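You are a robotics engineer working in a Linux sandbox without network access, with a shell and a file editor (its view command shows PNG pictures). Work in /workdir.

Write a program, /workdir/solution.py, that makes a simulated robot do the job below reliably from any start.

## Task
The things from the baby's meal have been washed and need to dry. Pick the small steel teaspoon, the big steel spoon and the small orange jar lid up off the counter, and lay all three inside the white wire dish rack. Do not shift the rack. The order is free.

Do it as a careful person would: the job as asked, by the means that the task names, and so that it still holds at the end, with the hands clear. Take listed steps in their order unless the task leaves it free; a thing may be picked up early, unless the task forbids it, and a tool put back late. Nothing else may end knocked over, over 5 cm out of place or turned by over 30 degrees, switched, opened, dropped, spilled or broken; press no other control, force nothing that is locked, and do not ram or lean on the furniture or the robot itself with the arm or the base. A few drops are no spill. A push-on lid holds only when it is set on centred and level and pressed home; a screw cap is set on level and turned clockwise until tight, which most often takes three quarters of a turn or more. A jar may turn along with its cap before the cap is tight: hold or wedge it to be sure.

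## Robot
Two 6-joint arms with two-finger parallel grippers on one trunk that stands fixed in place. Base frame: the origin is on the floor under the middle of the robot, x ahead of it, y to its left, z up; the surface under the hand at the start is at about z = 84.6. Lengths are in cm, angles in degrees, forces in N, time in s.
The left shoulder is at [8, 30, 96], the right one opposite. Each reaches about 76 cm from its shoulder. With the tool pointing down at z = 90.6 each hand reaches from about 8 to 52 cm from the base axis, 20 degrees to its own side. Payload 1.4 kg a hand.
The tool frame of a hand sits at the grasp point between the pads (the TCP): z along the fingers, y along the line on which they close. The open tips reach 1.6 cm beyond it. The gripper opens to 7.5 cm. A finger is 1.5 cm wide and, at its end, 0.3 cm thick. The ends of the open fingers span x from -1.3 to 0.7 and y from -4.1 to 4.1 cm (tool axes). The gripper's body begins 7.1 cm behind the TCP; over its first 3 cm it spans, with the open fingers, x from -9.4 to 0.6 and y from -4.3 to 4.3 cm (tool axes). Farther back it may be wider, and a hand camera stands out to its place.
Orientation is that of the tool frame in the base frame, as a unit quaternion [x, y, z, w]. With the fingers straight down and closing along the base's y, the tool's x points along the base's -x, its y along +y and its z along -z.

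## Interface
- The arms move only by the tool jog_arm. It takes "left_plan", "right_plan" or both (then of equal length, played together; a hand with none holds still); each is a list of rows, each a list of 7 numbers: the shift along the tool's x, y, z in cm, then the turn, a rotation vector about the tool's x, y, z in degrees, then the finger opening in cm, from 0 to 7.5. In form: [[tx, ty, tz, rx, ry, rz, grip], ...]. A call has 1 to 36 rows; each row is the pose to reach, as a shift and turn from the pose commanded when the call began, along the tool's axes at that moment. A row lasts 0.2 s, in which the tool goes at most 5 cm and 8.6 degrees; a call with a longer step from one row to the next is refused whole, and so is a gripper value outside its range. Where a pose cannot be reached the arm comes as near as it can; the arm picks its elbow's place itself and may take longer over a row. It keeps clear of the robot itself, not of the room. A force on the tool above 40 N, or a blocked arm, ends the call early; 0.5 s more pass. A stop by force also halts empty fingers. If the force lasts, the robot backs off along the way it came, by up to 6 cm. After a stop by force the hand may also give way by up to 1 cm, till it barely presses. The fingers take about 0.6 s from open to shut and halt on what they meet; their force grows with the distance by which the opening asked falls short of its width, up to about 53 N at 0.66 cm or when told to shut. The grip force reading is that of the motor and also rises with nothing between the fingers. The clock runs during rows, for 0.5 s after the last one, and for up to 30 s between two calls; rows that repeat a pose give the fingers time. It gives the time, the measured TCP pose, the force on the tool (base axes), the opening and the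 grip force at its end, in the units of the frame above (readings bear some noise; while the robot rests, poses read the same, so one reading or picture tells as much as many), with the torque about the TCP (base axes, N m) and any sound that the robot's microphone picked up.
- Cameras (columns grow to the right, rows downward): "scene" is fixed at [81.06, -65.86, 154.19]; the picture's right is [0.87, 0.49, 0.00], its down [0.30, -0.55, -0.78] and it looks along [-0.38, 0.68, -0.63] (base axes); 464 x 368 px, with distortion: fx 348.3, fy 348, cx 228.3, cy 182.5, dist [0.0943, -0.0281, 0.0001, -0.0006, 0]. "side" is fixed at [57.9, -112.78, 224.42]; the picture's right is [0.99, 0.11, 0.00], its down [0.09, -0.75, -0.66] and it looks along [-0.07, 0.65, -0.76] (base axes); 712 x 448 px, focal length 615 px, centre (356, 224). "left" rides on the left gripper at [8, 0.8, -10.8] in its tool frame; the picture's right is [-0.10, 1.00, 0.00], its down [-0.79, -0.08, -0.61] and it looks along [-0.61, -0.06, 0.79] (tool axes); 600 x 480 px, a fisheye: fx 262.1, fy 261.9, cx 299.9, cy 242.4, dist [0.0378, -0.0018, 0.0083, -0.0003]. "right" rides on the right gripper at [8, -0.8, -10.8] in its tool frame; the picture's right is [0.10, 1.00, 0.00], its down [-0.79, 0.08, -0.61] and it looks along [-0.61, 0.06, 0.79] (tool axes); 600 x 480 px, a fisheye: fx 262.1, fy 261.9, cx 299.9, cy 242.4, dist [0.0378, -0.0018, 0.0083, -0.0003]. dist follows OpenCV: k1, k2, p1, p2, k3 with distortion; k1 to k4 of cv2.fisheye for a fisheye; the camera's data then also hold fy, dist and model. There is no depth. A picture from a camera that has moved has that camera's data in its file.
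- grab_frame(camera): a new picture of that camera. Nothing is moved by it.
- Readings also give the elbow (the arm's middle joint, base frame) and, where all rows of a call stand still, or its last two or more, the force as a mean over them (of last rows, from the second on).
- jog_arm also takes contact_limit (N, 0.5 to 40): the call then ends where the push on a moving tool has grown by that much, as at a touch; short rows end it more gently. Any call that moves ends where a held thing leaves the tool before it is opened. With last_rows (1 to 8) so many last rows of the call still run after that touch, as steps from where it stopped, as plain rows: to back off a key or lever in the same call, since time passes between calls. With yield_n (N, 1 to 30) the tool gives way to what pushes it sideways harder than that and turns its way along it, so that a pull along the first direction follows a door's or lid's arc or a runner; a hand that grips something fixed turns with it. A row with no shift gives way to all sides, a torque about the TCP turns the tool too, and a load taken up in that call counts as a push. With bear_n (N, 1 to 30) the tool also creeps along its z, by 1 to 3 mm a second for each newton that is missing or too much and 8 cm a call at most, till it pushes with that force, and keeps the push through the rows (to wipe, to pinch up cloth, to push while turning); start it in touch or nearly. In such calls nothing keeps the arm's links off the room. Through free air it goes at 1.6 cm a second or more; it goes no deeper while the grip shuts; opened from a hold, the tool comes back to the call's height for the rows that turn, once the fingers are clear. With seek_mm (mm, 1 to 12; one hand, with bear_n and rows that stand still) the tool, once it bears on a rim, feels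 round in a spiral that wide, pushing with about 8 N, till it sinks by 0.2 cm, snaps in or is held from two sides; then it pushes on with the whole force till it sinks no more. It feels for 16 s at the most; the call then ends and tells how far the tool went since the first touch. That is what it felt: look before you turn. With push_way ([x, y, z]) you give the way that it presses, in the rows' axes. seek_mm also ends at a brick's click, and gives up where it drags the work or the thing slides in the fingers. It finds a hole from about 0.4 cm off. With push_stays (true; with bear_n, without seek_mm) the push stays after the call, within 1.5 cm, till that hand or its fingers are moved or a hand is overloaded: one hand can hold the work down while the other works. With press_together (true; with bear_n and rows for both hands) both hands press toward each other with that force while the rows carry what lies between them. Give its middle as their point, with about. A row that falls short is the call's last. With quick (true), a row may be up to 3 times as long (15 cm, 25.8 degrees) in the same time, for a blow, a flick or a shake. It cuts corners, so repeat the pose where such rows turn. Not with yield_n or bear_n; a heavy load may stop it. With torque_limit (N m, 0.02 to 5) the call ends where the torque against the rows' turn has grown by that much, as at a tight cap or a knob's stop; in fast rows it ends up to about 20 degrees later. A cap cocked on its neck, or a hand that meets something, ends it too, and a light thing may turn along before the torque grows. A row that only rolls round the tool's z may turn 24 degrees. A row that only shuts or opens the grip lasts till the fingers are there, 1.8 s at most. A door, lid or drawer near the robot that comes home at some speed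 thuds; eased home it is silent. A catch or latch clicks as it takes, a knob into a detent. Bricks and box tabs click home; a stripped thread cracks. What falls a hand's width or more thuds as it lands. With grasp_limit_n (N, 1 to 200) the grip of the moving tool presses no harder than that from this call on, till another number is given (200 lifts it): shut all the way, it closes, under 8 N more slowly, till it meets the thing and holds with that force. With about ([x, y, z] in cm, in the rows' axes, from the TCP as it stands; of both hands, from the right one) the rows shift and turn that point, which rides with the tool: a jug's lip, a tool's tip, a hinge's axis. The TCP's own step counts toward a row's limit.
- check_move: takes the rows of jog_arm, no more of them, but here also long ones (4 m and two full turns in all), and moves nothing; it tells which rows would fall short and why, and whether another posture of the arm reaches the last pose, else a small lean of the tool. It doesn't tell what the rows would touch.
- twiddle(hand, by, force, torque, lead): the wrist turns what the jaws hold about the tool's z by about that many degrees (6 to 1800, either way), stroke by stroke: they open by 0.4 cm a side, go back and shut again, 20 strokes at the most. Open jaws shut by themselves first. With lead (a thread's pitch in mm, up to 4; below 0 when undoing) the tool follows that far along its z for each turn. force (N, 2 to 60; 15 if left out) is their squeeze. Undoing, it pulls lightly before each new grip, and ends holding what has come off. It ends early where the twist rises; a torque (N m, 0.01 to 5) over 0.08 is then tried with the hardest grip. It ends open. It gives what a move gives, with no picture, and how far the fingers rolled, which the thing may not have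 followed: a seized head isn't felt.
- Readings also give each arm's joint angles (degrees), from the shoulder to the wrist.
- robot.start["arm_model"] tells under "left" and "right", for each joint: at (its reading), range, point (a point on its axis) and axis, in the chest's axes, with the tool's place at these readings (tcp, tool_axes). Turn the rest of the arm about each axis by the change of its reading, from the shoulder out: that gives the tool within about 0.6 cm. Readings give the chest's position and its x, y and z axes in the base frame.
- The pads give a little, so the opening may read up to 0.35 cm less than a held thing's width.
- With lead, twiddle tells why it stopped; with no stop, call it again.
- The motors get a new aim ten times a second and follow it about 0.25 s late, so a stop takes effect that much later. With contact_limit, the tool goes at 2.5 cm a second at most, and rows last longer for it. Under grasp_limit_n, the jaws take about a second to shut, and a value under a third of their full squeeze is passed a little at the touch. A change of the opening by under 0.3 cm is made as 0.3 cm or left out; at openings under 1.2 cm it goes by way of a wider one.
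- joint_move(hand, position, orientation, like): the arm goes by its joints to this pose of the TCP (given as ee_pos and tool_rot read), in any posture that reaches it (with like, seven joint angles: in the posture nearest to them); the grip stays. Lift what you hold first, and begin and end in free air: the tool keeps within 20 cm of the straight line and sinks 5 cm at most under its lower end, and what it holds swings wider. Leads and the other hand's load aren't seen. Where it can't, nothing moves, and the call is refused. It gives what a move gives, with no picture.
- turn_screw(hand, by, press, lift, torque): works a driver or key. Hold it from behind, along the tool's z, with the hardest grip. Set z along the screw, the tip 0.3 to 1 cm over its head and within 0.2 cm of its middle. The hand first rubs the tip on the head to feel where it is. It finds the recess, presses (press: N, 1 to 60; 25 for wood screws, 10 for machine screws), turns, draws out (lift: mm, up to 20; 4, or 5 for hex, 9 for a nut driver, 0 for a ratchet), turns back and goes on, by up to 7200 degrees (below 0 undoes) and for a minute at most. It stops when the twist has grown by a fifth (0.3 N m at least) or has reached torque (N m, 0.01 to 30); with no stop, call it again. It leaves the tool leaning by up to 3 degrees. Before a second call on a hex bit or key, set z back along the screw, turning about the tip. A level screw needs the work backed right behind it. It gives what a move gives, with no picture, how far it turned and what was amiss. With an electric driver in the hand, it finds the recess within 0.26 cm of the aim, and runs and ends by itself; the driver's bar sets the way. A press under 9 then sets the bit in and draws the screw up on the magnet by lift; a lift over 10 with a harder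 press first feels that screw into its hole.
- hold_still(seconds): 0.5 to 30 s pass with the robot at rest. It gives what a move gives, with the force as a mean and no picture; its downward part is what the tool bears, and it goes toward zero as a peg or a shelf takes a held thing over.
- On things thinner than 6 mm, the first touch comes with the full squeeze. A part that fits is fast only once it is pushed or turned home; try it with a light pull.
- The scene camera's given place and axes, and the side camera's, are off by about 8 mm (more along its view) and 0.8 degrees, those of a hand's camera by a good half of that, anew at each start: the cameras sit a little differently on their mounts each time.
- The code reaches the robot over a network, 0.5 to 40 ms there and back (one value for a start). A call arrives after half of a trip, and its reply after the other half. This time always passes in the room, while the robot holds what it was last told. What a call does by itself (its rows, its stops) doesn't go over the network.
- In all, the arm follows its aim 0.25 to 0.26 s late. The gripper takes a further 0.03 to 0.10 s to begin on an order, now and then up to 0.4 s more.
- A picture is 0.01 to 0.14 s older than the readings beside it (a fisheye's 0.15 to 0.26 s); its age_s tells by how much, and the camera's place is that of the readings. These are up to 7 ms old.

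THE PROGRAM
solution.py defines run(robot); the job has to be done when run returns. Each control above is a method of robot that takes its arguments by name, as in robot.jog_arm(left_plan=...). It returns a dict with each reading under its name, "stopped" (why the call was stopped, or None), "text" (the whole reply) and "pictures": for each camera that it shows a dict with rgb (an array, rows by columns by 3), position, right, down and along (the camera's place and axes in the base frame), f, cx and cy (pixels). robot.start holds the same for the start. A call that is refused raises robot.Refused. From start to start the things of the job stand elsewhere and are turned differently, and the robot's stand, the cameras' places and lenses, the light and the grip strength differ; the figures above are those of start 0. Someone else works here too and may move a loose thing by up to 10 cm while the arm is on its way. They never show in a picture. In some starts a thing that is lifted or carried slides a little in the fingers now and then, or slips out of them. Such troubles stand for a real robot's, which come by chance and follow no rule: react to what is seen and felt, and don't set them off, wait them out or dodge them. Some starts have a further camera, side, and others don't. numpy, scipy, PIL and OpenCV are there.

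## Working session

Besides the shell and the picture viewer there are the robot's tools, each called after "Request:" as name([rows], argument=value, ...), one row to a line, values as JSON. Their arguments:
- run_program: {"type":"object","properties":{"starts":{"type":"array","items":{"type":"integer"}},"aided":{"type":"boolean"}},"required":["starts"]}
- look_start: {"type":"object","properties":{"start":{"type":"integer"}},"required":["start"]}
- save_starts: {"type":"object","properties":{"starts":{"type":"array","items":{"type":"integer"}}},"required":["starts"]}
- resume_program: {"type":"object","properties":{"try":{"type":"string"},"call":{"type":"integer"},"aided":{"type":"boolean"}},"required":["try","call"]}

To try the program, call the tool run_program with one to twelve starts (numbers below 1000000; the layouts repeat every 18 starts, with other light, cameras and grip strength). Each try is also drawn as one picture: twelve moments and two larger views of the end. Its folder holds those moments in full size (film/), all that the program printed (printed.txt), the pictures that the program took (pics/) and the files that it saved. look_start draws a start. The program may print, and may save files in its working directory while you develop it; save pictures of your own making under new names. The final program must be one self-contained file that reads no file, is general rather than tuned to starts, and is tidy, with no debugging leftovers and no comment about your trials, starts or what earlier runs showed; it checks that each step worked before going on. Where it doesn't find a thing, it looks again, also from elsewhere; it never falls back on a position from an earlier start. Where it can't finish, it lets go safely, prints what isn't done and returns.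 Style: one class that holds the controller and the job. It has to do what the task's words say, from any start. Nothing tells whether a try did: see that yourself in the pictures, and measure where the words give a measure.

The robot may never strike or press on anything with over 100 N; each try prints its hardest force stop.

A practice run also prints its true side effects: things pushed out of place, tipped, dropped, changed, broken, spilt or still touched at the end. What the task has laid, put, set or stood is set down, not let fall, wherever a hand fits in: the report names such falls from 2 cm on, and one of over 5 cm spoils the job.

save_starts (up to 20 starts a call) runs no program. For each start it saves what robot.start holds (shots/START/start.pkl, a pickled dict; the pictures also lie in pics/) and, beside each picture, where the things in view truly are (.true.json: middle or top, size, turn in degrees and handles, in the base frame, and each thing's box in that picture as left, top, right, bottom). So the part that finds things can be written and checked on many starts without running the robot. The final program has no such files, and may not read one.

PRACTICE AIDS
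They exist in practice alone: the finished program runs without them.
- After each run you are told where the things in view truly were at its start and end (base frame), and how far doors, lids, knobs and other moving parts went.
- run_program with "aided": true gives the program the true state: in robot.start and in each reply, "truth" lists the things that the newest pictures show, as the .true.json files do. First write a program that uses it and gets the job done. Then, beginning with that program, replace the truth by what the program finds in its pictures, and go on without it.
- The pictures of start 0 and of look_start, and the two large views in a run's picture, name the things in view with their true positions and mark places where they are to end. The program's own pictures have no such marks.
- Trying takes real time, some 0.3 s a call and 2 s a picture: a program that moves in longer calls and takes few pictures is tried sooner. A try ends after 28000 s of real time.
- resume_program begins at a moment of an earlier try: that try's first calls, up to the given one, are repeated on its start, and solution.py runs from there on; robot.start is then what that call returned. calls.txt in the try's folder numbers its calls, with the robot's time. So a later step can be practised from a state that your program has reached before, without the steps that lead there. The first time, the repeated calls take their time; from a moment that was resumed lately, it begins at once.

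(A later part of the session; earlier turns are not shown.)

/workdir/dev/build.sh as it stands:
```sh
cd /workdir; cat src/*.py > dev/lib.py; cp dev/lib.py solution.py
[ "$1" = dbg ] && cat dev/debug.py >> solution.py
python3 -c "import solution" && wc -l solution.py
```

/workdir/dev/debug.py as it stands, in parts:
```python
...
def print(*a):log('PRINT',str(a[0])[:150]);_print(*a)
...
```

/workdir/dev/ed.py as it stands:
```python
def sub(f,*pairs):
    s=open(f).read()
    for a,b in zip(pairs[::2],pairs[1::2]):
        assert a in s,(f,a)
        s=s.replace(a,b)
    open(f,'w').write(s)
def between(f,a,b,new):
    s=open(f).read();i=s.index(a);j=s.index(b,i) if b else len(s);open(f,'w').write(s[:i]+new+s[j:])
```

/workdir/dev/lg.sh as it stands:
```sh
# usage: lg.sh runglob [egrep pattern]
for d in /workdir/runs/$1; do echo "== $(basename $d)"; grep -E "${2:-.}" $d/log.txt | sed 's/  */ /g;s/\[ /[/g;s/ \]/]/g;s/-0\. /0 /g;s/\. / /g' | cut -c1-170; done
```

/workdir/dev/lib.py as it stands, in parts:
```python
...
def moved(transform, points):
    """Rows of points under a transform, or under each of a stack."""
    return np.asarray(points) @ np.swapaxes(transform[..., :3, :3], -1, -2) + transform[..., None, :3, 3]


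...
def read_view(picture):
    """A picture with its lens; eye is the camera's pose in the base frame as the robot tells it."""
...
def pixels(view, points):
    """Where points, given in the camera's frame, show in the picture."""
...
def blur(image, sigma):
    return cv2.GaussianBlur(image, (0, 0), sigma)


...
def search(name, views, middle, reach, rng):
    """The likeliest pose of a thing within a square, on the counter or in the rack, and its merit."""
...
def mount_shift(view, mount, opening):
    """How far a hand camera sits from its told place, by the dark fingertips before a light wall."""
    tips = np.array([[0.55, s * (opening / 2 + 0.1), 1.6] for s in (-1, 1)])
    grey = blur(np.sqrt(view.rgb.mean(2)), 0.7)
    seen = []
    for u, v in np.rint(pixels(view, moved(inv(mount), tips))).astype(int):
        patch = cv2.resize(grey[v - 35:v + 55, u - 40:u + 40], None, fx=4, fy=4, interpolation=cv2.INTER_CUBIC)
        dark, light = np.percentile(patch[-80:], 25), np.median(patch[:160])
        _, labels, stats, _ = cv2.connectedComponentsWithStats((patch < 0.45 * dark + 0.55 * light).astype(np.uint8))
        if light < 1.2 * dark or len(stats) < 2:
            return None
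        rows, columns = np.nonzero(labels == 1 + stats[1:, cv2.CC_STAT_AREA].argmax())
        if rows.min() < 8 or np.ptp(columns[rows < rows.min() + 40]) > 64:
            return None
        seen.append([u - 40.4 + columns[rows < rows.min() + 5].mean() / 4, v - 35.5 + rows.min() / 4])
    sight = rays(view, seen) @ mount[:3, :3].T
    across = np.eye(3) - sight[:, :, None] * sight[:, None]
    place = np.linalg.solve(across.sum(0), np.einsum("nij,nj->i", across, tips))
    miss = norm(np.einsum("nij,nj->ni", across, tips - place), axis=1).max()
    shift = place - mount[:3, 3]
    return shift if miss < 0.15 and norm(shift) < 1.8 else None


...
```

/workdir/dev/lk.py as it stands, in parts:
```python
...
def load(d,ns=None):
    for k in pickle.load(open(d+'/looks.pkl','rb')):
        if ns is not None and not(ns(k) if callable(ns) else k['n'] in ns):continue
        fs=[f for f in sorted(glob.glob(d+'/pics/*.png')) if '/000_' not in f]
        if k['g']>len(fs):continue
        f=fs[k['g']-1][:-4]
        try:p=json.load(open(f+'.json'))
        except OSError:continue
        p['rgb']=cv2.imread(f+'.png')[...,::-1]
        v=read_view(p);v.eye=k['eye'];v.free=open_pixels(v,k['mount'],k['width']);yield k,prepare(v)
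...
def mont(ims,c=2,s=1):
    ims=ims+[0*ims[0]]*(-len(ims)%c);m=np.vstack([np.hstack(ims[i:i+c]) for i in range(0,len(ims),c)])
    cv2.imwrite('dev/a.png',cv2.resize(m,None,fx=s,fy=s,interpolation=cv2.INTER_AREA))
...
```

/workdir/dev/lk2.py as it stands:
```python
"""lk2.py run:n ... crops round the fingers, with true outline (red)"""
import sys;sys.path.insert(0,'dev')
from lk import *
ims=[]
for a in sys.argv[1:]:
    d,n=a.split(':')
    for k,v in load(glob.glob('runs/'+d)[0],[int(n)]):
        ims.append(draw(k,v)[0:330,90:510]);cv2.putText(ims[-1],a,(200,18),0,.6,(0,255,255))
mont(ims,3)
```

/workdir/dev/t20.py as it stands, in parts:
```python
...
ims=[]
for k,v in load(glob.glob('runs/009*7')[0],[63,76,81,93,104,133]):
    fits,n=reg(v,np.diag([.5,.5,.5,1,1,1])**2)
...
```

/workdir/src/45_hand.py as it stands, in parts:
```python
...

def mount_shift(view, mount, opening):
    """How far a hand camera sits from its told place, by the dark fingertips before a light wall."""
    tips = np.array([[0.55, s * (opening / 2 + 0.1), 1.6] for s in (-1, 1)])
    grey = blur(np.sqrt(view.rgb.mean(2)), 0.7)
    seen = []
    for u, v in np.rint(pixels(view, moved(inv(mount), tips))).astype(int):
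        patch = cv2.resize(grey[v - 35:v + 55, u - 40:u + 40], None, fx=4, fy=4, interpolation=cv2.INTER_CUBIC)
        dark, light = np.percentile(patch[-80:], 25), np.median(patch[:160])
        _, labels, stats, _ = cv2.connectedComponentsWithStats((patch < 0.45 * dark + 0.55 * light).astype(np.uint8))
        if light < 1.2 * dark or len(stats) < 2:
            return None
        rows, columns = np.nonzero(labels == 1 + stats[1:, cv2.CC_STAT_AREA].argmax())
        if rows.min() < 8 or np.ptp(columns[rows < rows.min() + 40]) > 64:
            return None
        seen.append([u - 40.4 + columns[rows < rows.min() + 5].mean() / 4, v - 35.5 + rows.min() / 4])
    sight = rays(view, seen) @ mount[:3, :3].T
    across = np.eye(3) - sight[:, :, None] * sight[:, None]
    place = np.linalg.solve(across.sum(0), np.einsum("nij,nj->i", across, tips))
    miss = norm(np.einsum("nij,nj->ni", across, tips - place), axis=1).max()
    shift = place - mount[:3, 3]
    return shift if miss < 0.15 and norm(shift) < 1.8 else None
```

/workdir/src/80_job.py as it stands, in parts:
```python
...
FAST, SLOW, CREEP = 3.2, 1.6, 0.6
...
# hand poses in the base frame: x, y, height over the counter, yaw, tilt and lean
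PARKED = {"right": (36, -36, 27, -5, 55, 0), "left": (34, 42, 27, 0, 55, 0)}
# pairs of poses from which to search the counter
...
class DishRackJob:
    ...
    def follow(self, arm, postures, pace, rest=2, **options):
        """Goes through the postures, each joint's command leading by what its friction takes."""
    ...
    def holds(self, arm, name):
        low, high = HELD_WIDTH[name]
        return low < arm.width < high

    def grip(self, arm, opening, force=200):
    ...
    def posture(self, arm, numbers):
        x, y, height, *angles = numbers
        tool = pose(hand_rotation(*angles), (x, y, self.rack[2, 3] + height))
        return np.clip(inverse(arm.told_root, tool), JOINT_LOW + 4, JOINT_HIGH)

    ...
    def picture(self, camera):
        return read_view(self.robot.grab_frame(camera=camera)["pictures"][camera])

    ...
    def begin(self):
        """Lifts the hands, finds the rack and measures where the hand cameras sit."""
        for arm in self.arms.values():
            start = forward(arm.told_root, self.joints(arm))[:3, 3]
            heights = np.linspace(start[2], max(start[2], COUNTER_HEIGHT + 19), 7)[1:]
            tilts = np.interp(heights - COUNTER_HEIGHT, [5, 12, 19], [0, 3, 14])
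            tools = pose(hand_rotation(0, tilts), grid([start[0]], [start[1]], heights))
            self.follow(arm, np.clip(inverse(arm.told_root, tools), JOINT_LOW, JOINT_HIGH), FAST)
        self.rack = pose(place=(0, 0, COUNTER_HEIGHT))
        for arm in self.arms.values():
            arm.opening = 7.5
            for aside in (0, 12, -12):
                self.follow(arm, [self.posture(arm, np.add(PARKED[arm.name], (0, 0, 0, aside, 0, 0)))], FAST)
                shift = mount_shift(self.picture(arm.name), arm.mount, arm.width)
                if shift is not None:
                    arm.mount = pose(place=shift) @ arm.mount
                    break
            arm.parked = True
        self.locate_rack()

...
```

Request:
run_program(starts=[6,11,15,4,12,5], aided=true)

```text
start 6: the program ran to its end; ended at 353 s after 115 calls; force stops 0; side effects: none; picture: runs/013_start6/film.png
truly, at the start (base frame, cm): teaspoon middle [47.9, -3.2, 86.1], turned -158.0 degrees; dish rack middle [54.5, 23.3, 91.7], turned -89.0 degrees; spoon middle [49.7, -14.7, 86.3], turned -30.0 degrees; lid middle [59.7, 1.9, 86.0], turned -89.0 degrees; kettle switch middle [70.2, -41.7, 104.2], turned to 0.0 degrees (shut 0.0, open 12.0); electric kettle middle [75.3, -35.6, 95.1], turned -130.0 degrees; baby bottle middle [73.0, -12.6, 90.0], turned -114.0 degrees; kettle lid middle [77.1, -33.6, 103.9], turned to -0.0 degrees (shut 0.0, open 80.0); jar lid middle [70.9, -3.8, 86.1], turned -89.0 degrees; baby bottle hood middle [80.1, -16.9, 88.8], turned -69.0 degrees; teal teat ring middle [80.1, -16.9, 88.1], turned -69.0 degrees; narrow cupboard door middle [44.1, -37.9, 46.1], turned to 0.0 degrees (shut 0.0, open 92.0)
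truly, at the end (base frame, cm): teaspoon middle [46.8, 34.1, 88.5], turned -100.0 degrees; dish rack middle [54.5, 23.3, 91.7], turned -89.0 degrees; spoon middle [44.2, 17.6, 88.7], turned -85.0 degrees; lid middle [48.6, 22.6, 88.4], turned -88.0 degrees; kettle switch middle [70.2, -41.7, 104.2], turned to 0.0 degrees (shut 0.0, open 12.0); onion end middle [57.8, 60.9, 87.2], turned -19.0 degrees; kettle lid middle [77.1, -33.6, 103.9], turned to -0.0 degrees (shut 0.0, open 80.0); electric kettle middle [75.3, -35.6, 95.1], turned -130.0 degrees; chopping board middle [63.4, 63.7, 86.0], turned -87.0 degrees; lemon peel middle [66.1, 61.0, 87.2], turned -64.0 degrees
truly, parts that move: kettle switch turns from 0 (shut) to 12 (open) degrees: 0 at the start, 0 to 0 on the way, 0 at the end; kettle lid turns from 0 (shut) to 80 (open) degrees: -0 at the start, -0 to -0 on the way, -0 at the end; narrow cupboard door turns from 0 (shut) to 92 (open) degrees: 0 at the start, 0 to 0 on the way, 0 at the end; right middle cupboard door turns from 0 (shut) to 92 (open) degrees: 0 at the start, 0 to 0 on the way, 0 at the end; left middle cupboard door turns from 0 (shut) to 92 (open) degrees: 0 at the start, 0 to 0 on the way, 0 at the end
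the teaspoon does not show where it was

start 11: the program ran to its end; ended at 244 s after 88 calls; force stops 0; side effects: none; picture: runs/013_start11/film.png
truly, at the start (base frame, cm): teaspoon middle [41.5, -9.4, 85.1], turned -28.0 degrees; dish rack middle [48.4, 17.8, 90.7], turned -85.0 degrees; spoon middle [48.3, -25.6, 85.3], turned 122.0 degrees; lid middle [55.1, -3.2, 85.1], turned -85.0 degrees; onion end middle [49.2, 55.5, 86.3], turned -15.0 degrees; baby bottle middle [69.3, -16.7, 89.1], turned -110.0 degrees; jar lid middle [66.7, -8.1, 85.1], turned -85.0 degrees; electric kettle middle [73.2, -39.6, 94.1], turned -126.0 degrees; kettle switch middle [68.6, -46.0, 103.3], turned to 0.0 degrees (shut 0.0, open 12.0); chopping board middle [54.5, 58.7, 85.1], turned -83.0 degrees; baby bottle hood middle [76.7, -20.5, 87.8], turned -65.0 degrees; teal teat ring middle [76.7, -20.5, 87.2], turned -65.0 degrees; kettle lid middle [74.9, -37.4, 102.9], turned to -0.0 degrees (shut 0.0, open 80.0); lemon peel middle [57.4, 56.2, 86.3], turned -60.0 degrees; milk powder jar middle [69.2, 1.3, 89.2], turned -85.0 degrees; measuring scoop middle [71.3, 1.2, 88.5], turned -176.0 degrees
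truly, at the end (base frame, cm): teaspoon middle [39.3, 8.8, 87.6], turned -84.0 degrees; dish rack middle [48.4, 17.8, 90.7], turned -85.0 degrees; spoon middle [44.6, 16.8, 87.8], turned -98.0 degrees; lid middle [40.2, 19.3, 87.5], turned -74.0 degrees; onion end middle [49.2, 55.5, 86.3], turned -15.0 degrees; kettle switch middle [68.6, -46.0, 103.3], turned to 0.0 degrees (shut 0.0, open 12.0); chopping board middle [54.5, 58.7, 85.1], turned -83.0 degrees; lemon peel middle [57.4, 56.2, 86.3], turned -60.0 degrees; kettle lid middle [74.9, -37.4, 102.9], turned to -0.0 degrees (shut 0.0, open 80.0); electric kettle middle [73.2, -39.6, 94.1], turned -126.0 degrees
truly, parts that move: kettle switch turns from 0 (shut) to 12 (open) degrees: 0 at the start, 0 to 0 on the way, 0 at the end; kettle lid turns from 0 (shut) to 80 (open) degrees: -0 at the start, -0 to -0 on the way, -0 at the end; right middle cupboard door turns from 0 (shut) to 92 (open) degrees: 0 at the start, 0 to 0 on the way, 0 at the end

start 15: the program ran to its end; ended at 775 s after 256 calls; force stops 0; side effects: none; picture: runs/013_start15/film.png
truly, at the start (base frame, cm): teaspoon middle [48.0, -5.0, 85.6], turned 10.0 degrees; dish rack middle [54.3, 19.0, 91.1], turned -84.0 degrees; spoon middle [55.1, -20.1, 85.8], turned 126.0 degrees; lid middle [61.1, -2.0, 85.5], turned -84.0 degrees; onion end middle [54.6, 56.7, 86.7], turned -14.0 degrees; baby bottle middle [75.6, -15.3, 89.5], turned -109.0 degrees; jar lid middle [72.8, -6.7, 85.6], turned -84.0 degrees; electric kettle middle [79.7, -38.1, 94.5], turned -125.0 degrees; kettle switch middle [75.1, -44.6, 103.7], turned to 0.0 degrees (shut 0.0, open 12.0); chopping board middle [59.9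, 59.9, 85.5], turned -83.0 degrees; lemon peel middle [62.9, 57.5, 86.7], turned -59.0 degrees; kettle lid middle [81.3, -35.9, 103.3], turned to -0.0 degrees (shut 0.0, open 80.0); baby bottle hood middle [83.0, -19.1, 88.3], turned -64.0 degrees; teal teat ring middle [83.0, -19.1, 87.6], turned -64.0 degrees
truly, at the end (base frame, cm): teaspoon middle [52.2, 10.0, 88.0], turned -71.0 degrees; dish rack middle [54.2, 19.4, 91.1], turned -84.0 degrees; spoon middle [44.9, 14.4, 88.2], turned -63.0 degrees; lid middle [62.3, 1.5, 85.5], turned -102.0 degrees; onion end middle [54.6, 56.7, 86.7], turned -14.0 degrees; kettle switch middle [75.1, -44.6, 103.7], turned to 0.0 degrees (shut 0.0, open 12.0); chopping board middle [59.9, 59.9, 85.5], turned -83.0 degrees; lemon peel middle [62.9, 57.5, 86.7], turned -59.0 degrees
truly, parts that move: kettle switch turns from 0 (shut) to 12 (open) degrees: 0 at the start, 0 to 0 on the way, 0 at the end; kettle lid turns from 0 (shut) to 80 (open) degrees: -0 at the start, -0 to -0 on the way, -0 at the end; right middle cupboard door turns from 0 (shut) to 92 (open) degrees: 0 at the start, 0 to 0 on the way, 0 at the end
the fingers missed the spoon
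the fingers missed the spoon
the spoon does not get down to its place
the spoon does not get down to its place
the fingers missed the lid
the fingers missed the lid
the fingers missed the lid
there is no safe way to take the lid
there is no safe way to take the lid
there is no safe way to take the lid
not done: the lid is not in the rack

start 4: the program ran to its end; ended at 413 s after 128 calls; force stops 0; side effects: none; picture: runs/013_start4/film.png
truly, at the start (base frame, cm): teaspoon middle [45.0, 1.0, 86.6], turned -88.0 degrees; dish rack middle [50.4, 21.8, 92.2], turned -88.0 degrees; spoon middle [51.7, -19.8, 86.8], turned 109.0 degrees; lid middle [56.0, 0.5, 86.5], turned -88.0 degrees; electric kettle middle [72.5, -36.7, 95.6], turned -129.0 degrees; baby bottle middle [69.7, -13.7, 90.5], turned -113.0 degrees; kettle switch middle [67.6, -42.9, 104.7], turned to 0.0 degrees (shut 0.0, open 12.0); onion end middle [52.9, 59.4, 87.7], turned -18.0 degrees; jar lid middle [67.4, -4.9, 86.6], turned -88.0 degrees; kettle lid middle [74.3, -34.6, 104.4], turned to -0.0 degrees (shut 0.0, open 80.0); teal teat ring middle [76.9, -17.8, 88.6], turned -68.0 degrees; baby bottle hood middle [76.9, -17.8, 89.3], turned -68.0 degrees; chopping board middle [58.3, 62.3, 86.5], turned -86.0 degrees; lemon peel middle [61.1, 59.7, 87.7], turned -63.0 degrees; narrow cupboard door middle [41.3, -39.6, 46.6], turned to 0.0 degrees (shut 0.0, open 92.0)
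truly, at the end (base frame, cm): teaspoon middle [48.1, 22.0, 89.0], turned -91.0 degrees; dish rack middle [50.4, 21.8, 92.2], turned -88.0 degrees; spoon middle [45.2, 13.8, 89.2], turned 101.0 degrees; lid middle [42.8, 30.0, 88.9], turned -72.0 degrees; kettle switch middle [67.6, -42.9, 104.7], turned to 0.0 degrees (shut 0.0, open 12.0); onion end middle [52.9, 59.4, 87.7], turned -18.0 degrees; kettle lid middle [74.3, -34.6, 104.4], turned to -0.0 degrees (shut 0.0, open 80.0); lemon peel middle [61.1, 59.7, 87.7], turned -63.0 degrees; chopping board middle [58.3, 62.3, 86.5], turned -86.0 degrees; electric kettle middle [72.5, -36.7, 95.6], turned -129.0 degrees
truly, parts that move: kettle switch turns from 0 (shut) to 12 (open) degrees: 0 at the start, 0 to 0 on the way, 0 at the end; kettle lid turns from 0 (shut) to 80 (open) degrees: -0 at the start, -0 to -0 on the way, -0 at the end; narrow cupboard door turns from 0 (shut) to 92 (open) degrees: 0 at the start, 0 to 0 on the way, 0 at the end; right middle cupboard door turns from 0 (shut) to 92 (open) degrees: 0 at the start, 0 to 0 on the way, 0 at the end
the spoon does not show where it was

start 12: the program ran to its end; ended at 781 s after 264 calls; force stops 0; side effects: none; picture: runs/013_start12/film.png
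truly, at the start (base frame, cm): teaspoon middle [50.2, -2.7, 85.7], turned -91.0 degrees; dish rack middle [56.8, 17.6, 91.2], turned -91.0 degrees; spoon middle [50.7, -25.7, 85.8], turned -73.0 degrees; lid middle [61.1, -4.0, 85.5], turned -91.0 degrees; baby bottle middle [73.9, -18.9, 89.5], turned -116.0 degrees; jar lid middle [72.2, -10.0, 85.6], turned -91.0 degrees; electric kettle middle [75.3, -42.1, 94.6], turned -132.0 degrees; kettle switch middle [70.0, -48.0, 103.8], turned to 0.0 degrees (shut 0.0, open 12.0); onion end middle [61.5, 55.0, 86.7], turned -21.0 degrees; plastic cup middle [57.3, -36.4, 51.7], turned -91.0 degrees; teal teat ring middle [80.8, -23.5, 87.6], turned -71.0 degrees; baby bottle hood middle [80.8, -23.5, 88.3], turned -71.0 degrees; kettle lid middle [77.2, -40.1, 103.4], turned to -0.0 degrees (shut 0.0, open 80.0); left middle cupboard door middle [38.7, 34.1, 45.6], turned to 17.6 degrees (shut 0.0, open 92.0); narrow cupboard door middle [41.4, -43.1, 45.6], turned to 8.9 degrees (shut 0.0, open 92.0)
truly, at the end (base frame, cm): teaspoon middle [50.3, 28.2, 88.1], turned -100.0 degrees; dish rack middle [56.8, 17.6, 91.2], turned -91.0 degrees; spoon middle [51.7, 21.2, 88.2], turned 72.0 degrees; lid middle [49.2, 3.7, 88.0], turned 60.0 degrees; kettle switch middle [70.0, -48.0, 103.8], turned to 0.0 degrees (shut 0.0, open 12.0); onion end middle [61.5, 55.0, 86.7], turned -21.0 degrees; kettle lid middle [77.2, -40.1, 103.4], turned to -0.0 degrees (shut 0.0, open 80.0)
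truly, parts that move: kettle switch turns from 0 (shut) to 12 (open) degrees: 0 at the start, 0 to 0 on the way, 0 at the end; kettle lid turns from 0 (shut) to 80 (open) degrees: -0 at the start, -0 to -0 on the way, -0 at the end; left middle cupboard door turns from 0 (shut) to 92 (open) degrees: 17.6 at the start, 17.6 to 17.6 on the way, 17.6 at the end; narrow cupboard door turns from 0 (shut) to 92 (open) degrees: 8.9 at the start, 8.9 to 8.9 on the way, 8.9 at the end; right middle cupboard door turns from 0 (shut) to 92 (open) degrees: 0 at the start, 0 to 0 on the way, 0 at the end
the teaspoon slipped out of the hand
the teaspoon slipped out of the hand
the teaspoon slipped out of the hand
the left arm was stopped: stopped in row 16 (left hand): the held thing left the tool; the commanded pose is now the measured one
the teaspoon does not show where it was
the lid slipped out of the hand

start 5: the program ran to its end; ended at 462 s after 162 calls; force stops 0; side effects: none; picture: runs/013_start5/film.png
truly, at the start (base frame, cm): teaspoon middle [43.3, -2.9, 85.8], turned 176.0 degrees; dish rack middle [52.8, 18.9, 91.4], turned -94.0 degrees; spoon middle [46.6, -26.6, 86.0], turned 129.0 degrees; lid middle [56.2, -2.9, 85.7], turned -94.0 degrees; baby bottle middle [68.2, -18.4, 89.7], turned -119.0 degrees; electric kettle middle [68.7, -41.6, 94.8], turned -135.0 degrees; kettle switch middle [63.1, -47.3, 103.9], turned to 0.0 degrees (shut 0.0, open 12.0); jar lid middle [66.9, -9.5, 85.8], turned -94.0 degrees; onion end middle [59.2, 56.0, 86.9], turned -24.0 degrees; kettle lid middle [70.6, -39.7, 103.6], turned to -0.0 degrees (shut 0.0, open 80.0); baby bottle hood middle [75.0, -23.3, 88.5], turned -74.0 degrees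; teal teat ring middle [75.0, -23.3, 87.8], turned -74.0 degrees; chopping board middle [64.9, 58.3, 85.7], turned -92.0 degrees; lemon peel middle [67.5, 55.5, 86.9], turned -69.0 degrees; milk powder jar middle [70.8, -0.6, 89.8], turned -94.0 degrees; measuring scoop middle [72.9, -1.0, 89.2], turned 175.0 degrees
truly, at the end (base frame, cm): teaspoon middle [43.0, 10.2, 88.2], turned 76.0 degrees; dish rack middle [52.8, 18.9, 91.4], turned -94.0 degrees; spoon middle [49.8, 17.3, 88.4], turned -101.0 degrees; lid middle [45.3, 21.3, 88.1], turned -91.0 degrees; kettle switch middle [63.1, -47.3, 103.9], turned to 0.0 degrees (shut 0.0, open 12.0); kettle lid middle [70.6, -39.7, 103.6], turned to -0.0 degrees (shut 0.0, open 80.0); onion end middle [59.2, 56.0, 86.9], turned -24.0 degrees; electric kettle middle [68.7, -41.6, 94.8], turned -135.0 degrees; baby bottle middle [68.2, -18.4, 89.7], turned -119.0 degrees; chopping board middle [64.9, 58.3, 85.7], turned -92.0 degrees; lemon peel middle [67.5, 55.5, 86.9], turned -69.0 degrees
truly, parts that move: kettle switch turns from 0 (shut) to 12 (open) degrees: 0 at the start, 0 to 0 on the way, 0 at the end; kettle lid turns from 0 (shut) to 80 (open) degrees: -0 at the start, -0 to -0 on the way, -0 at the end; left middle cupboard door turns from 0 (shut) to 92 (open) degrees: 0 at the start, 0 to 0 on the way, 0 at the end; narrow cupboard door turns from 0 (shut) to 92 (open) degrees: 0 at the start, 0 to 0 on the way, 0 at the end; right middle cupboard door turns from 0 (shut) to 92 (open) degrees: 0 at the start, 0 to 0 on the way, 0 at the end
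the spoon does not show where it was
the spoon slipped out of the hand
the right arm was stopped: stopped in row 18 (right hand): the held thing left the tool; the commanded pose is now the measured one
the spoon slipped out of the hand
```

```bash
cd /workdir; sh dev/lg.sh '013*' 'mount' | tr '\n' ' '; echo; sh dev/lg.sh '013*15' 'PLAN|PRINT|lower|track [a-z]* 1|ranged|grip \(0|held' | cut -c1-125 | head -64
```

```text
== 013_start11  4 mount [-0.5 0 0.1]  6 mount [-0.1 -0.3 0.2] == 013_start12  4 mount [0.1 -0.6 0.2]  6 mount [-0.3 -0.3 0.6] == 013_start15  4 mount None  6 mount None  8 mount None  10 mount [-0.1 0.1 0.4] == 013_start4  4 mount [-0.1 0 0.4]  6 mount [-0.3 0.1 0.1] == 013_start5  4 mount [0 -0.1 0.2]  6 mount [-0.7 -0.2 0.8] == 013_start6  4 mount [-1.1 0 0.8]  6 mount [0.4 -0.1 -0.6] 
== 013_start15
 15 PLAN lid 1.25 right [21.5 4.7 171.6 0 0 0 50.8 -3.8 -2 -6.2 175.2 3.5 -3.3 0.1]
 15 PLAN spoon 0.85 right [38.8 -3.1 -149.7 0 -0.3 0 -29.1 4.5 3.6 -8.9 20.2 2 2.5 -0.8]
 20 track spoon 1 [38.8 -2.9 0 -145.6] 0.36 true [39 -3.3 0.9 -150 0.]
 24 lower 1 [0 -0.2 -0.5] lead 0.7 F [-3.9, -2.5, 1.3] gap 0.9
 25 grip (0, 28) 0.0 23.5
 27 PRINT the fingers missed the spoon
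 32 PLAN spoon 1.01 right [38.8 -3 -149.5 0 -0.3 0 -28.9 3.3 3.5 -8.5 23.3 1.9 9.4 0.1]
 37 track spoon 1 [39 -3.1 0 -148.9] 0.36 true [39 -3.3 0.9 -150 4.]
 40 lower 1 [0.1 -0.1 -0.1] lead 0.9 F [-0.7, -0.1, 2.2] gap 1.4
 41 grip (0, 28) 0.0 32.3
 43 PRINT the fingers missed the spoon
 48 PLAN spoon 1.43 right [39.1 -3.3 -148.9 0 1.2 180 36 -3 1.2 -4.2 344.7 0.4 15.5 -0.4]
 57 track spoon 1 [38 -3.6 0 -148.3] 0.54 true [39.1 -3.5 0.9 -150 14.]
 59 track spoon 1 [37.6 -4 0 -149.3] 0.61 true [39.1 -3.5 0.9 -150 14.]
 62 lower 1 [0 -0.1 -0.1] lead 1.1 F [-5.6, -2.4, 1.5] gap 3.0
 63 grip (0, 28) 0.58 28.1
 67 look r 0.56/317 at [0.8 -5.9 17.9] d [-0.5 -0.4 -0.4] w 0.58 held [-0.9 -5.1 17.3] -14.0 true [-0.3 -5.3 17.6 -14 12.]
 69 look r 0.48/224 at [1.9 -4.8 5.4] d [-0.7 0.4 -0.2] w 0.58 held [0.3 -4.1 4.5] -15.0 true [0.9 -4.2 5 -14 2.]
 74 lower 1 [-0.4 0.1 1.8] lead 2.4 F [-3.3, 0.7, 1.8] gap 1.0
 74 PRINT the spoon does not get down to its place
 78 look r - at [40.1 -2 18.7] d [0 0 0.] w 0.58 held [38.5 -1 17.9] -20.0 true [39.4 -2.2 19.3 -20 10.]
 80 look r - at [39.8 -1.4 4.5] d [0 0 0.] w 0.58 held [38.1 -0.7 3.5] -19.0 true [39.1 -1.2 4.8 -20 11.]
 81 lower 1 [0 -0.1 -0.] lead 1.3 F [-4.3, -0.2, -0.3] gap 3.0
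 88 PLAN spoon 0.98 right [39.2 -1.3 -20.6 0 -0.1 180 27.8 -8 2.9 -2.7 -7.1 -0.5 18.7 0.2]
 93 track spoon 1 [39 -1.5 0 -21.] 0.68 true [39.1 -1.7 0.9 -21 14.]
 97 lower 1 [0 0.1 0.] lead 1.2 F [-2.0, -0.9, 0.9] gap 3.0
 98 grip (0, 28) 0.53 29.4
102 look r 0.54/331 at [2.6 -5.2 17.6] d [-0.3 -0.1 -0.7] w 0.52 held [2.2 -4.5 16.6] -7.0 true [2.2 -4.7 17.3 -10 12.]
104 look r 0.44/200 at [2.5 -3 6.7] d [0 0 -0.3] w 0.52 held [2.2 -2.5 5.6] -8.0 true [2.2 -2.5 6.3 -11 4.]
108 lower 1 [-0.1 0.4 1.7] lead 0.9 F [-6.1, -4.2, 6.4] gap 1.1
108 PRINT the spoon does not get down to its place
112 look r 0.57/264 at [39.3 -1.1 18.8] d [0.3 -0.1 0.8] w 0.52 held [39 -0.5 17.8] -16.0 true [39.1 -0.6 18.5 -19 7.]
114 look r - at [39 -1.6 2.4] d [0 0 0.] w 0.52 held [38.7 -1.3 1.2] -17.0 true [38.7 -1.2 1.5 -20 17.]
119 lower 1 [0.2 0.1 -0.1] lead 0.3 F [-3.4, 0.6, 3.9] gap 3.0
126 PLAN spoon 1.12 right [38.7 -1.1 -19.3 0 0 0 -29.1 1.2 3.5 -8.7 21.6 -0.4 10 0.7]
135 track spoon 1 [37.3 -1.4 0 -20.8] 0.32 true [38.6 -1.1 0.9 -20 0.]
138 track spoon 1 [36.9 -1.3 0 -19.8] 0.38 true [38.6 -1.1 0.9 -20 0.]
141 lower 1 [0 0 -0.9] lead -0.2 F [-4.2, 1.1, 2.0] gap 0.3
142 grip (0, 28) 0.71 48.0
146 look r 0.50/310 at [5.1 -8.1 15.5] d [1.1 0.8 -0.7] w 0.71 held [4.6 -7.9 14.6] 22.0 true [5 -8.8 15.8 21 25.]
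148 look r 0.55/297 at [4 -8.8 5.9] d [0.2 -0.1 -0.1] w 0.71 held [3.6 -8.8 4.9] 21.0 true [3.8 -9.5 6.3 21 14.]
150 lower 1 [0 -0.3 -1.5] lead -0.3 F [-7.0, -4.9, -0.9] gap 0.2
158 PLAN teaspoon 0.72 left [23.3 -8.6 95.2 0 -0.5 0 41.4 10.7 8.8 -3.2 13.7 3.2 5.2 -0.2]
164 track teaspoon 1 [23.1 -8.9 0 94.9] 0.64 true [23 -8.8 0.7 94 1.]
166 lower 1 [0 0 -0.] lead 1.4 F [0.7, -1.6, 2.8] gap 1.5
167 grip (0, 28) 0.54 26.6
171 look l 0.71/268 at [6.5 -4.5 17.2] d [-0.1 0.4 -0.] w 0.53 held [7.5 -3.9 16.3] 15.0 true [7.7 -3.8 16.3 14 22.]
173 look l 0.58/214 at [7.8 -3.3 6.8] d [-0.2 0.1 0.1] w 0.53 held [8.8 -2.8 5.7] 14.0 true [9.1 -2.8 5.8 13 16.]
175 lower 1 [0 -0.1 -0.] lead 0.6 F [-4.8, 2.3, -0.6] gap 1.9
183 PLAN lid 1.55 right [21.5 4.7 169.9 0 0 0 51.1 -4.8 -2 -5.3 162.5 1.8 -4 -0.]
189 track lid 1 [21.2 4.9 0 -0.4] 0.70 true [21.4 4.6 0.6 0 0.]
189 ranged [0.3 0 0.1]
191 lower 2 [-0.1 0.3 0.2] lead -1.4 F [6.2, 0.9, 4.1] gap 0.8
192 grip (0, 18) 0.0 1.0
194 PRINT the fingers missed the lid
199 PLAN lid 3.02 right [19.5 5.4 353.7 0 0 0 -35.7 10.8 31.2 -4.3 345.2 -1.3 -5.5 -0.3]
205 track lid 1 [19.5 5.2 0 -0.8] 0.56 true [19.6 5.3 0.6 -13 0.]
210 track lid 1 [19.6 5.3 0 -0.6] 0.56 true [19.6 5.3 0.6 -13 0.]
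216 lower 2 [-0.1 -0.1 0.4] lead 7.1 F [0.1, -3.8, 0.9] gap 0.4
217 grip (0, 18) 0.0 0.0
219 PRINT the fingers missed the lid
225 PLAN lid 2.48 right [20.2 5.3 175.5 0 0 0 53.2 -9.6 -2 -5.7 167.7 4.4 0.6 0.6]
230 track lid 1 [19.9 5.5 0 -1.7] 0.74 true [20.2 5.3 0.6 -13 0.]
```

```bash
cd /workdir && ls runs/013_start15/pics | head -20 | tr '\n' ' '; python3 - <<'E'
import sys;sys.path.insert(0,'dev')
from lk import *
fs=[f for f in sorted(glob.glob('runs/013_start15/pics/*.png')) if '/000_' not in f][:4]
mont([cv2.resize(cv2.imread(f)[150:400,150:450],None,fx=2,fy=2,interpolation=cv2.INTER_CUBIC) for f in (fs[0],fs[1])],2)
E
```

```text
000_left.json 000_left.png 000_right.json 000_right.png 000_scene.json 000_scene.png 000_side.json 000_side.png 005_right.json 005_right.png 007_right.json 007_right.png 009_right.json 009_right.png 012_left.json 012_left.png 013_scene.json 013_scene.png 015_right.json 015_right.png 
```

View /workdir/dev/a.png

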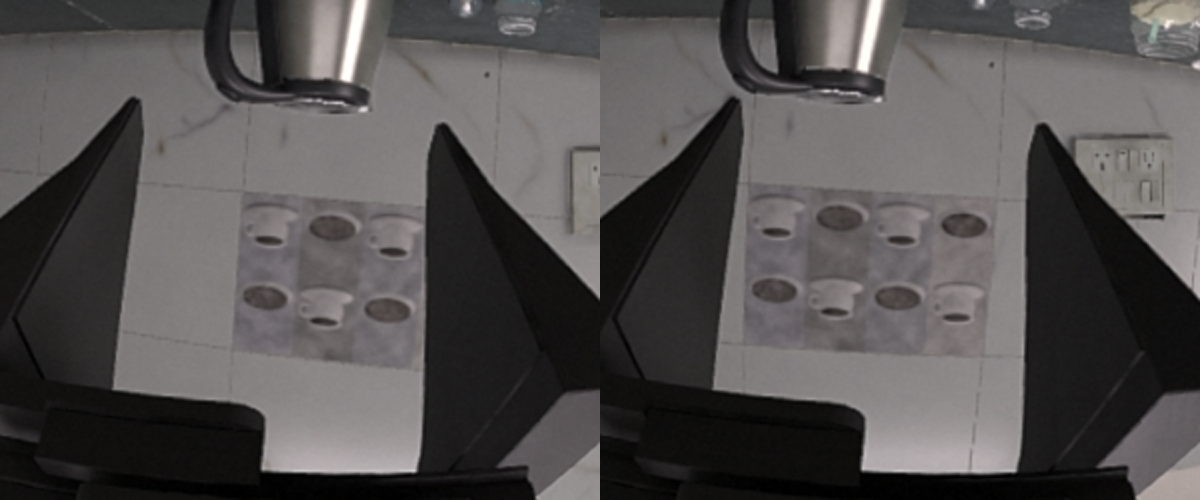

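```bash
cd /workdir && cat > dev/t26.py <<'E'
import sys;sys.path.insert(0,'dev')
from lk import *
import inspect,lib
src=inspect.getsource(lib.mount_shift).replace('    return shift if','    print(np.round(seen,1).tolist(),"miss %.2f"%miss,shift)\n    return shift if').replace("        if rows.min() < 8","        print(u,v,rows.min(),np.ptp(columns[rows < rows.min() + 40]),end='; ')\n        if rows.min() < 8").replace("        if light <","        print('%.2f %.2f'%(dark,light),end=' ')\n        if light <")
exec(src)
d='runs/013_start15'
k=pickle.load(open(d+'/looks.pkl','rb'))[0]
for n in (5,7,9):
    f=f'{d}/pics/00{n}_right';p=json.load(open(f+'.json'));p['rgb']=cv2.imread(f+'.png')[...,::-1]
    print(mount_shift(read_view(p),k['mount'],7.5))
print(k['mount'])
E
python3 dev/t26.py
```

```text
0.42 0.65 232 207 105 57; 0.35 0.70 367 218 114 57; [[216.2, 197.8], [370.9, 211.0]] miss 0.02 [-1.31  0.42  1.39]
None
0.39 0.64 232 207 103 56; 0.33 0.70 367 218 114 58; [[215.7, 197.2], [370.7, 211.0]] miss 0.03 [-1.33  0.44  1.41]
None
0.43 0.61 232 207 105 59; 0.33 0.68 367 218 114 57; [[216.2, 197.8], [370.8, 211.0]] miss 0.02 [-1.31  0.42  1.39]
None
[[  0.1   -0.79  -0.61   8.05]
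 [  1.     0.08   0.06  -0.78]
 [ -0.    -0.61   0.79 -10.89]
 [  0.     0.     0.     1.  ]]
```

```bash
cd /workdir && python3 - <<'E'
import sys;sys.path.insert(0,'dev')
from ed import *
f='src/45_hand.py'
between(f,'def mount_shift(','    sight = rays','''def mount_shift(views, mount, opening):
    """How far a hand camera sits from its told place, by the dark fingertips before a light wall."""
    tips, view = np.array([[0.55, s * (opening / 2 + 0.1), 1.6] for s in (-1, 1)]), views[0]
    grey = np.max([blur(np.sqrt(each.rgb.mean(2)), 0.7) for each in views], 0)
    seen = []
    for u, v in np.rint(pixels(view, moved(inv(mount), tips))).astype(int):
        patch = cv2.resize(grey[v - 50:v + 90, u - 55:u + 55], None, fx=4, fy=4, interpolation=cv2.INTER_CUBIC)
        dark, light = np.percentile(patch[-80:], 25), np.median(patch[120:240])
        _, labels, stats, _ = cv2.connectedComponentsWithStats((patch < 0.42 * dark + 0.58 * light).astype(np.uint8))
        if light < 1.2 * dark or len(stats) < 2:
            return None
        rows, columns = np.nonzero(labels == 1 + stats[1:, cv2.CC_STAT_AREA].argmax())
        if rows.min() < 8 or np.ptp(columns[rows < rows.min() + 40]) > 72:
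            return None
        seen.append([u - 55.4 + columns[rows < rows.min() + 5].mean() / 4, v - 50.5 + rows.min() / 4])
''')
sub(f,'miss < 0.15 and norm(shift) < 1.8','miss < 0.15 and norm(shift) < 4.5')
f='src/80_job.py'
between(f,'''            arm.opening = 7.5
            for aside''','''                if shift is not None''','''            arm.opening, views = 7.5, []
            for aside, higher in (0, 0), (12, 2), (-12, 4), (6, 8), (-20, 12):
                self.follow(arm, [self.posture(arm, np.add(PARKED[arm.name], (0, 0, higher, aside, 0, 0)))], FAST)
                views.append(self.picture(arm.name))
                shift = mount_shift(views[-3:], arm.mount, arm.width)
''')
sub(f,'"right": (36, -36, 27, -5, 55, 0)','"right": (36, -36, 30, -5, 55, 0)')
E
sh dev/build.sh dbg; cat > dev/t27.py <<'E'
import sys;sys.path.insert(0,'dev')
from lk import *
for d in sorted(glob.glob('runs/01[0-3]*'))+sorted(glob.glob('runs/009*')):
    out=[]
    L=pickle.load(open(d+'/looks.pkl','rb'))
    for h,sg in(('right',-1),('left',1)):
        ks=[k for k in L if k['hand']==h]
        if not ks:continue
        M=ks[0]['mount'];told=M.copy();told[:3,3]=[8.03,.79*sg,-10.87]
        f=[f for f in sorted(glob.glob(d+f'/pics/*{h}.png')) if '/000' not in f][0][:-4]
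        p=json.load(open(f+'.json'));p['rgb']=cv2.imread(f+'.png')[...,::-1]
        s=mount_shift([read_view(p)],told,7.5)
        out.append('None' if s is None else '%.2f'%norm(told[:3,3]+s-M[:3,3]))
    print(d[5:].replace('_start','/'),*out,end=' | ')
E
python3 dev/t27.py; echo; sh dev/lg.sh '013*t12' 'PLAN|PRINT|grip \(0' | cut -c1-110;  sh dev/lg.sh '013*t5' 'PLAN|PRINT|grip \(0' | cut -c1-110
```

```text
1525 solution.py
010/1 0.02 0.02 | 010/14 0.00 None | 010/17 0.01 0.01 | 010/2 0.02 0.02 | 011/11 0.04 | 011/15 1.95 | 011/35 0.03 | 011/6 0.03 0.05 | 012/35 0.03 0.01 | 013/11 0.04 0.01 | 013/12 0.01 0.00 | 013/15 1.95 0.01 | 013/4 0.01 0.01 | 013/5 0.01 0.03 | 013/6 0.01 0.01 | 009/0 0.01 0.01 | 009/7 0.02 0.02 | 
== 013_start12
 11 PLAN lid 1.25 right [21.6 4.7 172.7 0 0 0 50.3 -3.1 1 -5.8 165.1 0.6 -2.2 -0.1]
 11 PLAN spoon 1.48 right [43.4 -5.2 18.4 0 1.5 0 47.6 -7.9 -3.6 -5 165.3 -7.1 -6.8 -0.2]
 26 grip (0, 28) 0.55 28.8
 44 PLAN teaspoon 1.06 right [20.4 -6.2 0.5 0 1.2 180 48.8 2.6 29.4 -0.4 252 -1 -1.5 0.2]
 54 grip (0, 28) 0.5 28.4
 55 PRINT the teaspoon slipped out of the hand
 60 PLAN teaspoon 0.98 right [29 -6 -1.4 0 0.5 180 30.7 -0.2 29.8 -1.2 244.4 -1.5 -1.7 -0.1]
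 71 grip (0, 28) 0.47 30.0
 72 PRINT the teaspoon slipped out of the hand
 77 PLAN teaspoon 1.16 right [25.5 -6.4 11.7 0 0.1 180 37.6 0.7 27.7 -0.7 255.9 1 -1.9 -0.3]
 85 grip (0, 28) 0.53 28.9
 86 PRINT the teaspoon slipped out of the hand
 91 PLAN teaspoon 1.30 right [25.3 -5.9 3.9 0 0.1 180 37.7 0.2 29.8 -0.7 246.2 2 -0.2 -0.]
 99 grip (0, 28) 0.5 29.0
114 PLAN teaspoon 0.70 left [29.8 -0.1 -111.1 0 1.1 180 45 -1.4 -9.7 -6.6 351 -0.9 -0.5 -0.2]
128 grip (0, 28) 0.5 28.6
129 PRINT the left arm was stopped: stopped in row 16 (left hand): the held thing left the tool; the commanded
150 PLAN teaspoon 0.67 left [30.8 0.2 -112.3 0 1 180 45.3 -3.1 -9.7 -6.8 349.6 -3.5 -5.1 -0.]
159 PRINT the teaspoon does not show where it was
165 PLAN teaspoon 0.69 left [30.9 0.2 -112.6 0 1.1 180 45.6 -2.8 -9.7 -6.7 349.8 -4.6 -4.3 0.]
178 grip (0, 28) 0.5 28.7
193 PLAN lid 1.39 right [21.6 4.7 170.2 0 0 0 50.1 -0.1 27.9 -2.8 93.6 2.4 0.4 -0.2]
205 grip (0, 18) 4.97 15.8
220 PLAN lid 0.75 left [28 -2.5 66.7 0 0 0 42.2 1 14 -7.4 347.7 2 -1.3 -0.1]
233 grip (0, 18) 5.0 15.7
235 PRINT the lid slipped out of the hand
239 PLAN lid 1.33 left [12.2 -5.5 20.5 2.3 0 0 39.3 2.6 14 -7.1 355.5 -0.2 -1.3 0.]
248 grip (0, 18) 4.97 15.4
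== 013_start5
 11 PLAN lid 0.76 right [21.5 4.7 179.4 0 0 0 49 -0.7 -2 -6.9 180.1 -1.1 -2.3 0.5]
 11 PLAN spoon 0.89 right [45.4 -3.2 -137.3 0 1.3 180 -8.5 -1.9 31.1 -7.4 53.6 0.6 -5.1 -0.]
 20 PRINT the spoon does not show where it was
 25 PLAN spoon 0.88 right [51.6 0.1 -137.9 0 -0.2 180 31.3 -9.1 2.5 -3.1 352.4 0.2 11.4 -0.4]
 37 grip (0, 28) 0.68 50.2
 38 PRINT the spoon slipped out of the hand
 43 PLAN spoon 0.85 right [54 2.6 -140.7 0 0 180 31 -4.8 2.5 -3.2 350.5 -0.8 18.2 -0.3]
 54 grip (0, 28) 0.62 50.6
 55 PRINT the right arm was stopped: stopped in row 18 (right hand): the held thing left the tool; the command
 56 PRINT the spoon slipped out of the hand
 60 PLAN spoon 1.15 right [62.8 6.3 -145.2 0 -0.7 180 38.1 -3 2.6 -3 352.5 -1.3 13.1 0.1]
 71 grip (0, 28) 0.68 45.3
 90 PLAN teaspoon 0.90 right [22.3 -7.9 -90.9 0 0.5 180 3.3 17.1 28.8 -7.7 248 1.8 1 -0.5]
 98 grip (0, 28) 0.51 29.2
112 PLAN teaspoon 0.36 left [28.6 -7.6 -110.5 0 0.4 180 31 -2.6 8.9 -9.2 169.2 -1.2 5.9 -0.4]
121 grip (0, 28) 0.51 27.1
136 PLAN lid 0.71 right [21.5 4.7 180.9 0 0 0 49.2 -1.2 -2 -7.4 183.3 -1.6 0.8 0.3]
145 grip (0, 18) 4.97 15.9
```

```bash
cd /workdir && python3 - <<'E'
import pickle,re
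for d,ns in(('013_start12',[54,55,72,86,*range(128,141),233,234,235]),('013_start5',[37,38,54,55,56,71,72,73])):
    print(d)
    for j in pickle.load(open(f'runs/{d}/jogs.pkl','rb')):
        if j['n'] in ns:
            g=re.search(j['hand']+r'_grasp_force: (\S+)',j['text']).group(1)
            print(j['n'],len(j['cmd']),j['w'],g,[l[:60] for l in j['text'].split('\n') if not l.startswith(('left','right','chest','time'))],end=' | ')
import glob
for d in sorted(glob.glob('runs/01[0-3]*')):
    J=pickle.load(open(d+'/jogs.pkl','rb'))
    print(d[5:],[max([j['w'] for j in J if j['hand']==h and j['w']<.3]+[0]) for h in('right','left')],end=' ')
E
sh dev/lg.sh '013*t12' '^1(2[6-9]|[34][0-9]) .*(held|track|lower)' | cut -c1-150
```

```text
013_start12
54 9 0.5 28.4 [] | 55 21 0.0 43.5 ['stopped in row 12 (right hand): the held thing left the tool'] | 72 21 0.0 43.6 ['stopped in row 15 (right hand): the held thing left the tool'] | 86 20 0.0 43.8 ['stopped in row 14 (right hand): the held thing left the tool'] | 128 9 0.5 28.6 [] | 129 22 0.07 0.1 ['stopped in row 16 (left hand): the held thing left the tool;'] | 130 16 0.07 0.0 [] | 131 24 0.07 0.0 [] | 134 17 0.07 0.0 [] | 136 4 0.07 0.1 [] | 137 9 0.07 0.2 [] | 138 4 0.07 0.0 [] | 139 9 1.27 0.1 [] | 140 8 1.27 0.2 [] | 233 9 5.0 15.7 [] | 234 21 5.0 16.3 [] | 235 24 3.2 0.2 ['heard: thud', 'stopped in row 23 (left hand): the held thing left the tool;'] | 013_start5
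37 9 0.68 50.2 [] | 38 23 0.0 43.1 ['stopped in row 15 (right hand): the held thing left the tool'] | 54 9 0.62 50.6 [] | 55 23 0.24 0.0 ['stopped in row 18 (right hand): the held thing left the tool'] | 56 13 0.0 43.3 [] | 71 9 0.68 45.3 [] | 72 23 0.68 45.0 [] | 73 31 0.68 45.1 [] | 010_start1 [0.0, 0.0] 010_start14 [0.0, 0.0] 010_start17 [0.0, 0.0] 010_start2 [0.0, 0.0] 011_start11 [0.0, 0] 011_start15 [0.0, 0] 011_start35 [0.0, 0] 011_start6 [0.0, 0.0] 012_start35 [0.0, 0.0] 013_start11 [0.0, 0.0] 013_start12 [0.0, 0.07] 013_start15 [0.04, 0.0] 013_start4 [0.0, 0.0] 013_start5 [0.24, 0.0] 013_start6 [0.0, 0.0] == 013_start12
127 lower 2 [0 0.2 0.5] lead 1.5 F [-7.1, 5.8, 5.1] gap 3.0
129 TEXT ['stopped in row 16 (left hand): the held thing left the tool; the commanded pose is now the measured one']
129 PRINT the left arm was stopped: stopped in row 16 (left hand): the held thing left the tool; the commanded pose is now the measured one
133 look l 0.56/245 at [-6 -6.5 17.6] d [0.6 0.4 -0.1] w 0.07 held [-7.6 -6 16.8] -8.0 true [30.8 0 0.7 -113 5.]
135 look l 0.30/114 at [-8.2 -6.9 6.1] d [-0.1 -0.1 -0.] w 0.07 held [-9.9 -6.7 5.2] -7.0 true [30.8 0 0.7 -113 5.]
138 lower 2 [0 0.1 -0.1] lead 0.8 F [-4.4, 2.4, -0.4] gap 1.4
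145 track spoon 2 [-3.9 -4.9 2.3 162.8] 0.59 true [-3.5 -5.2 3.2 163 0.]
145 track teaspoon 2 [-10.3 -7.2 2.3 1.1] 0.03 true [30.8 0 0.7 -113 5.]
```

```bash
cd /workdir && python3 - <<'E'
import sys;sys.path.insert(0,'dev')
from ed import *
sub('src/80_job.py','''        return low < arm.width < high
''','''        return low < arm.width < high and self.reading[arm.name + "_grasp_force"] > 3
''')
E
for r in t12 t6 t4 t5; do sh dev/lg.sh "013*$r" | grep -B3 'not show' | grep -v PRINT| cut -c1-110; done; python3 dev/lk2.py '013*t12:159' '013*t6:'$(grep 'not show' runs/013_start6/log.txt | awk '{print $1}') '013*t4:'$(grep 'not show' runs/013_start4/log.txt | awk '{print $1}')
```

```text
159 look l - at [30 -1.2 4.1] d [0 0 0.] w 2.6
159 track teaspoon 1 [31.4 0.2 0 -113.9] 0.32 true [30.8 0 0.7 -113 5.]
159 search teaspoon 1 [32.2 2 0 -112.3] 0.45 true [30.8 0 0.7 -113 5.]
 99 look l 0.41/86 at [-23 10.3 3.2] d [0.2 0.3 -0.2] w 2.59
 99 track teaspoon 1 [-22.5 12.1 0 -78.3] 0.10 true [-10.9 -7.5 3.1 -11 0.]
 99 search teaspoon 1 [-22.8 14.7 0 95.5] 0.17 true [-10.9 -7.5 3.1 -11 0.]
 21 look r - at [41.1 -0.4 4.] d [0 0 0.] w 3.0
 21 track spoon 1 [41.6 -0.3 0 -163.6] 0.11 true [37 -8.2 0.9 -171 14.]
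 21 search spoon 1 [37.8 -7.6 0 -172.1] 0.39 true [37 -8.2 0.9 -171 14.]
 20 look r - at [44.6 -3.3 4.2] d [0 0 0.] w 3.0
 20 track spoon 1 [45.4 -3.5 0 -136.4] 0.13 true [51.7 0.4 0.9 -138 0.]
 20 search spoon 1 [42.6 -8.5 0 39.2] 0.21 true [51.7 0.4 0.9 -138 0.]
```

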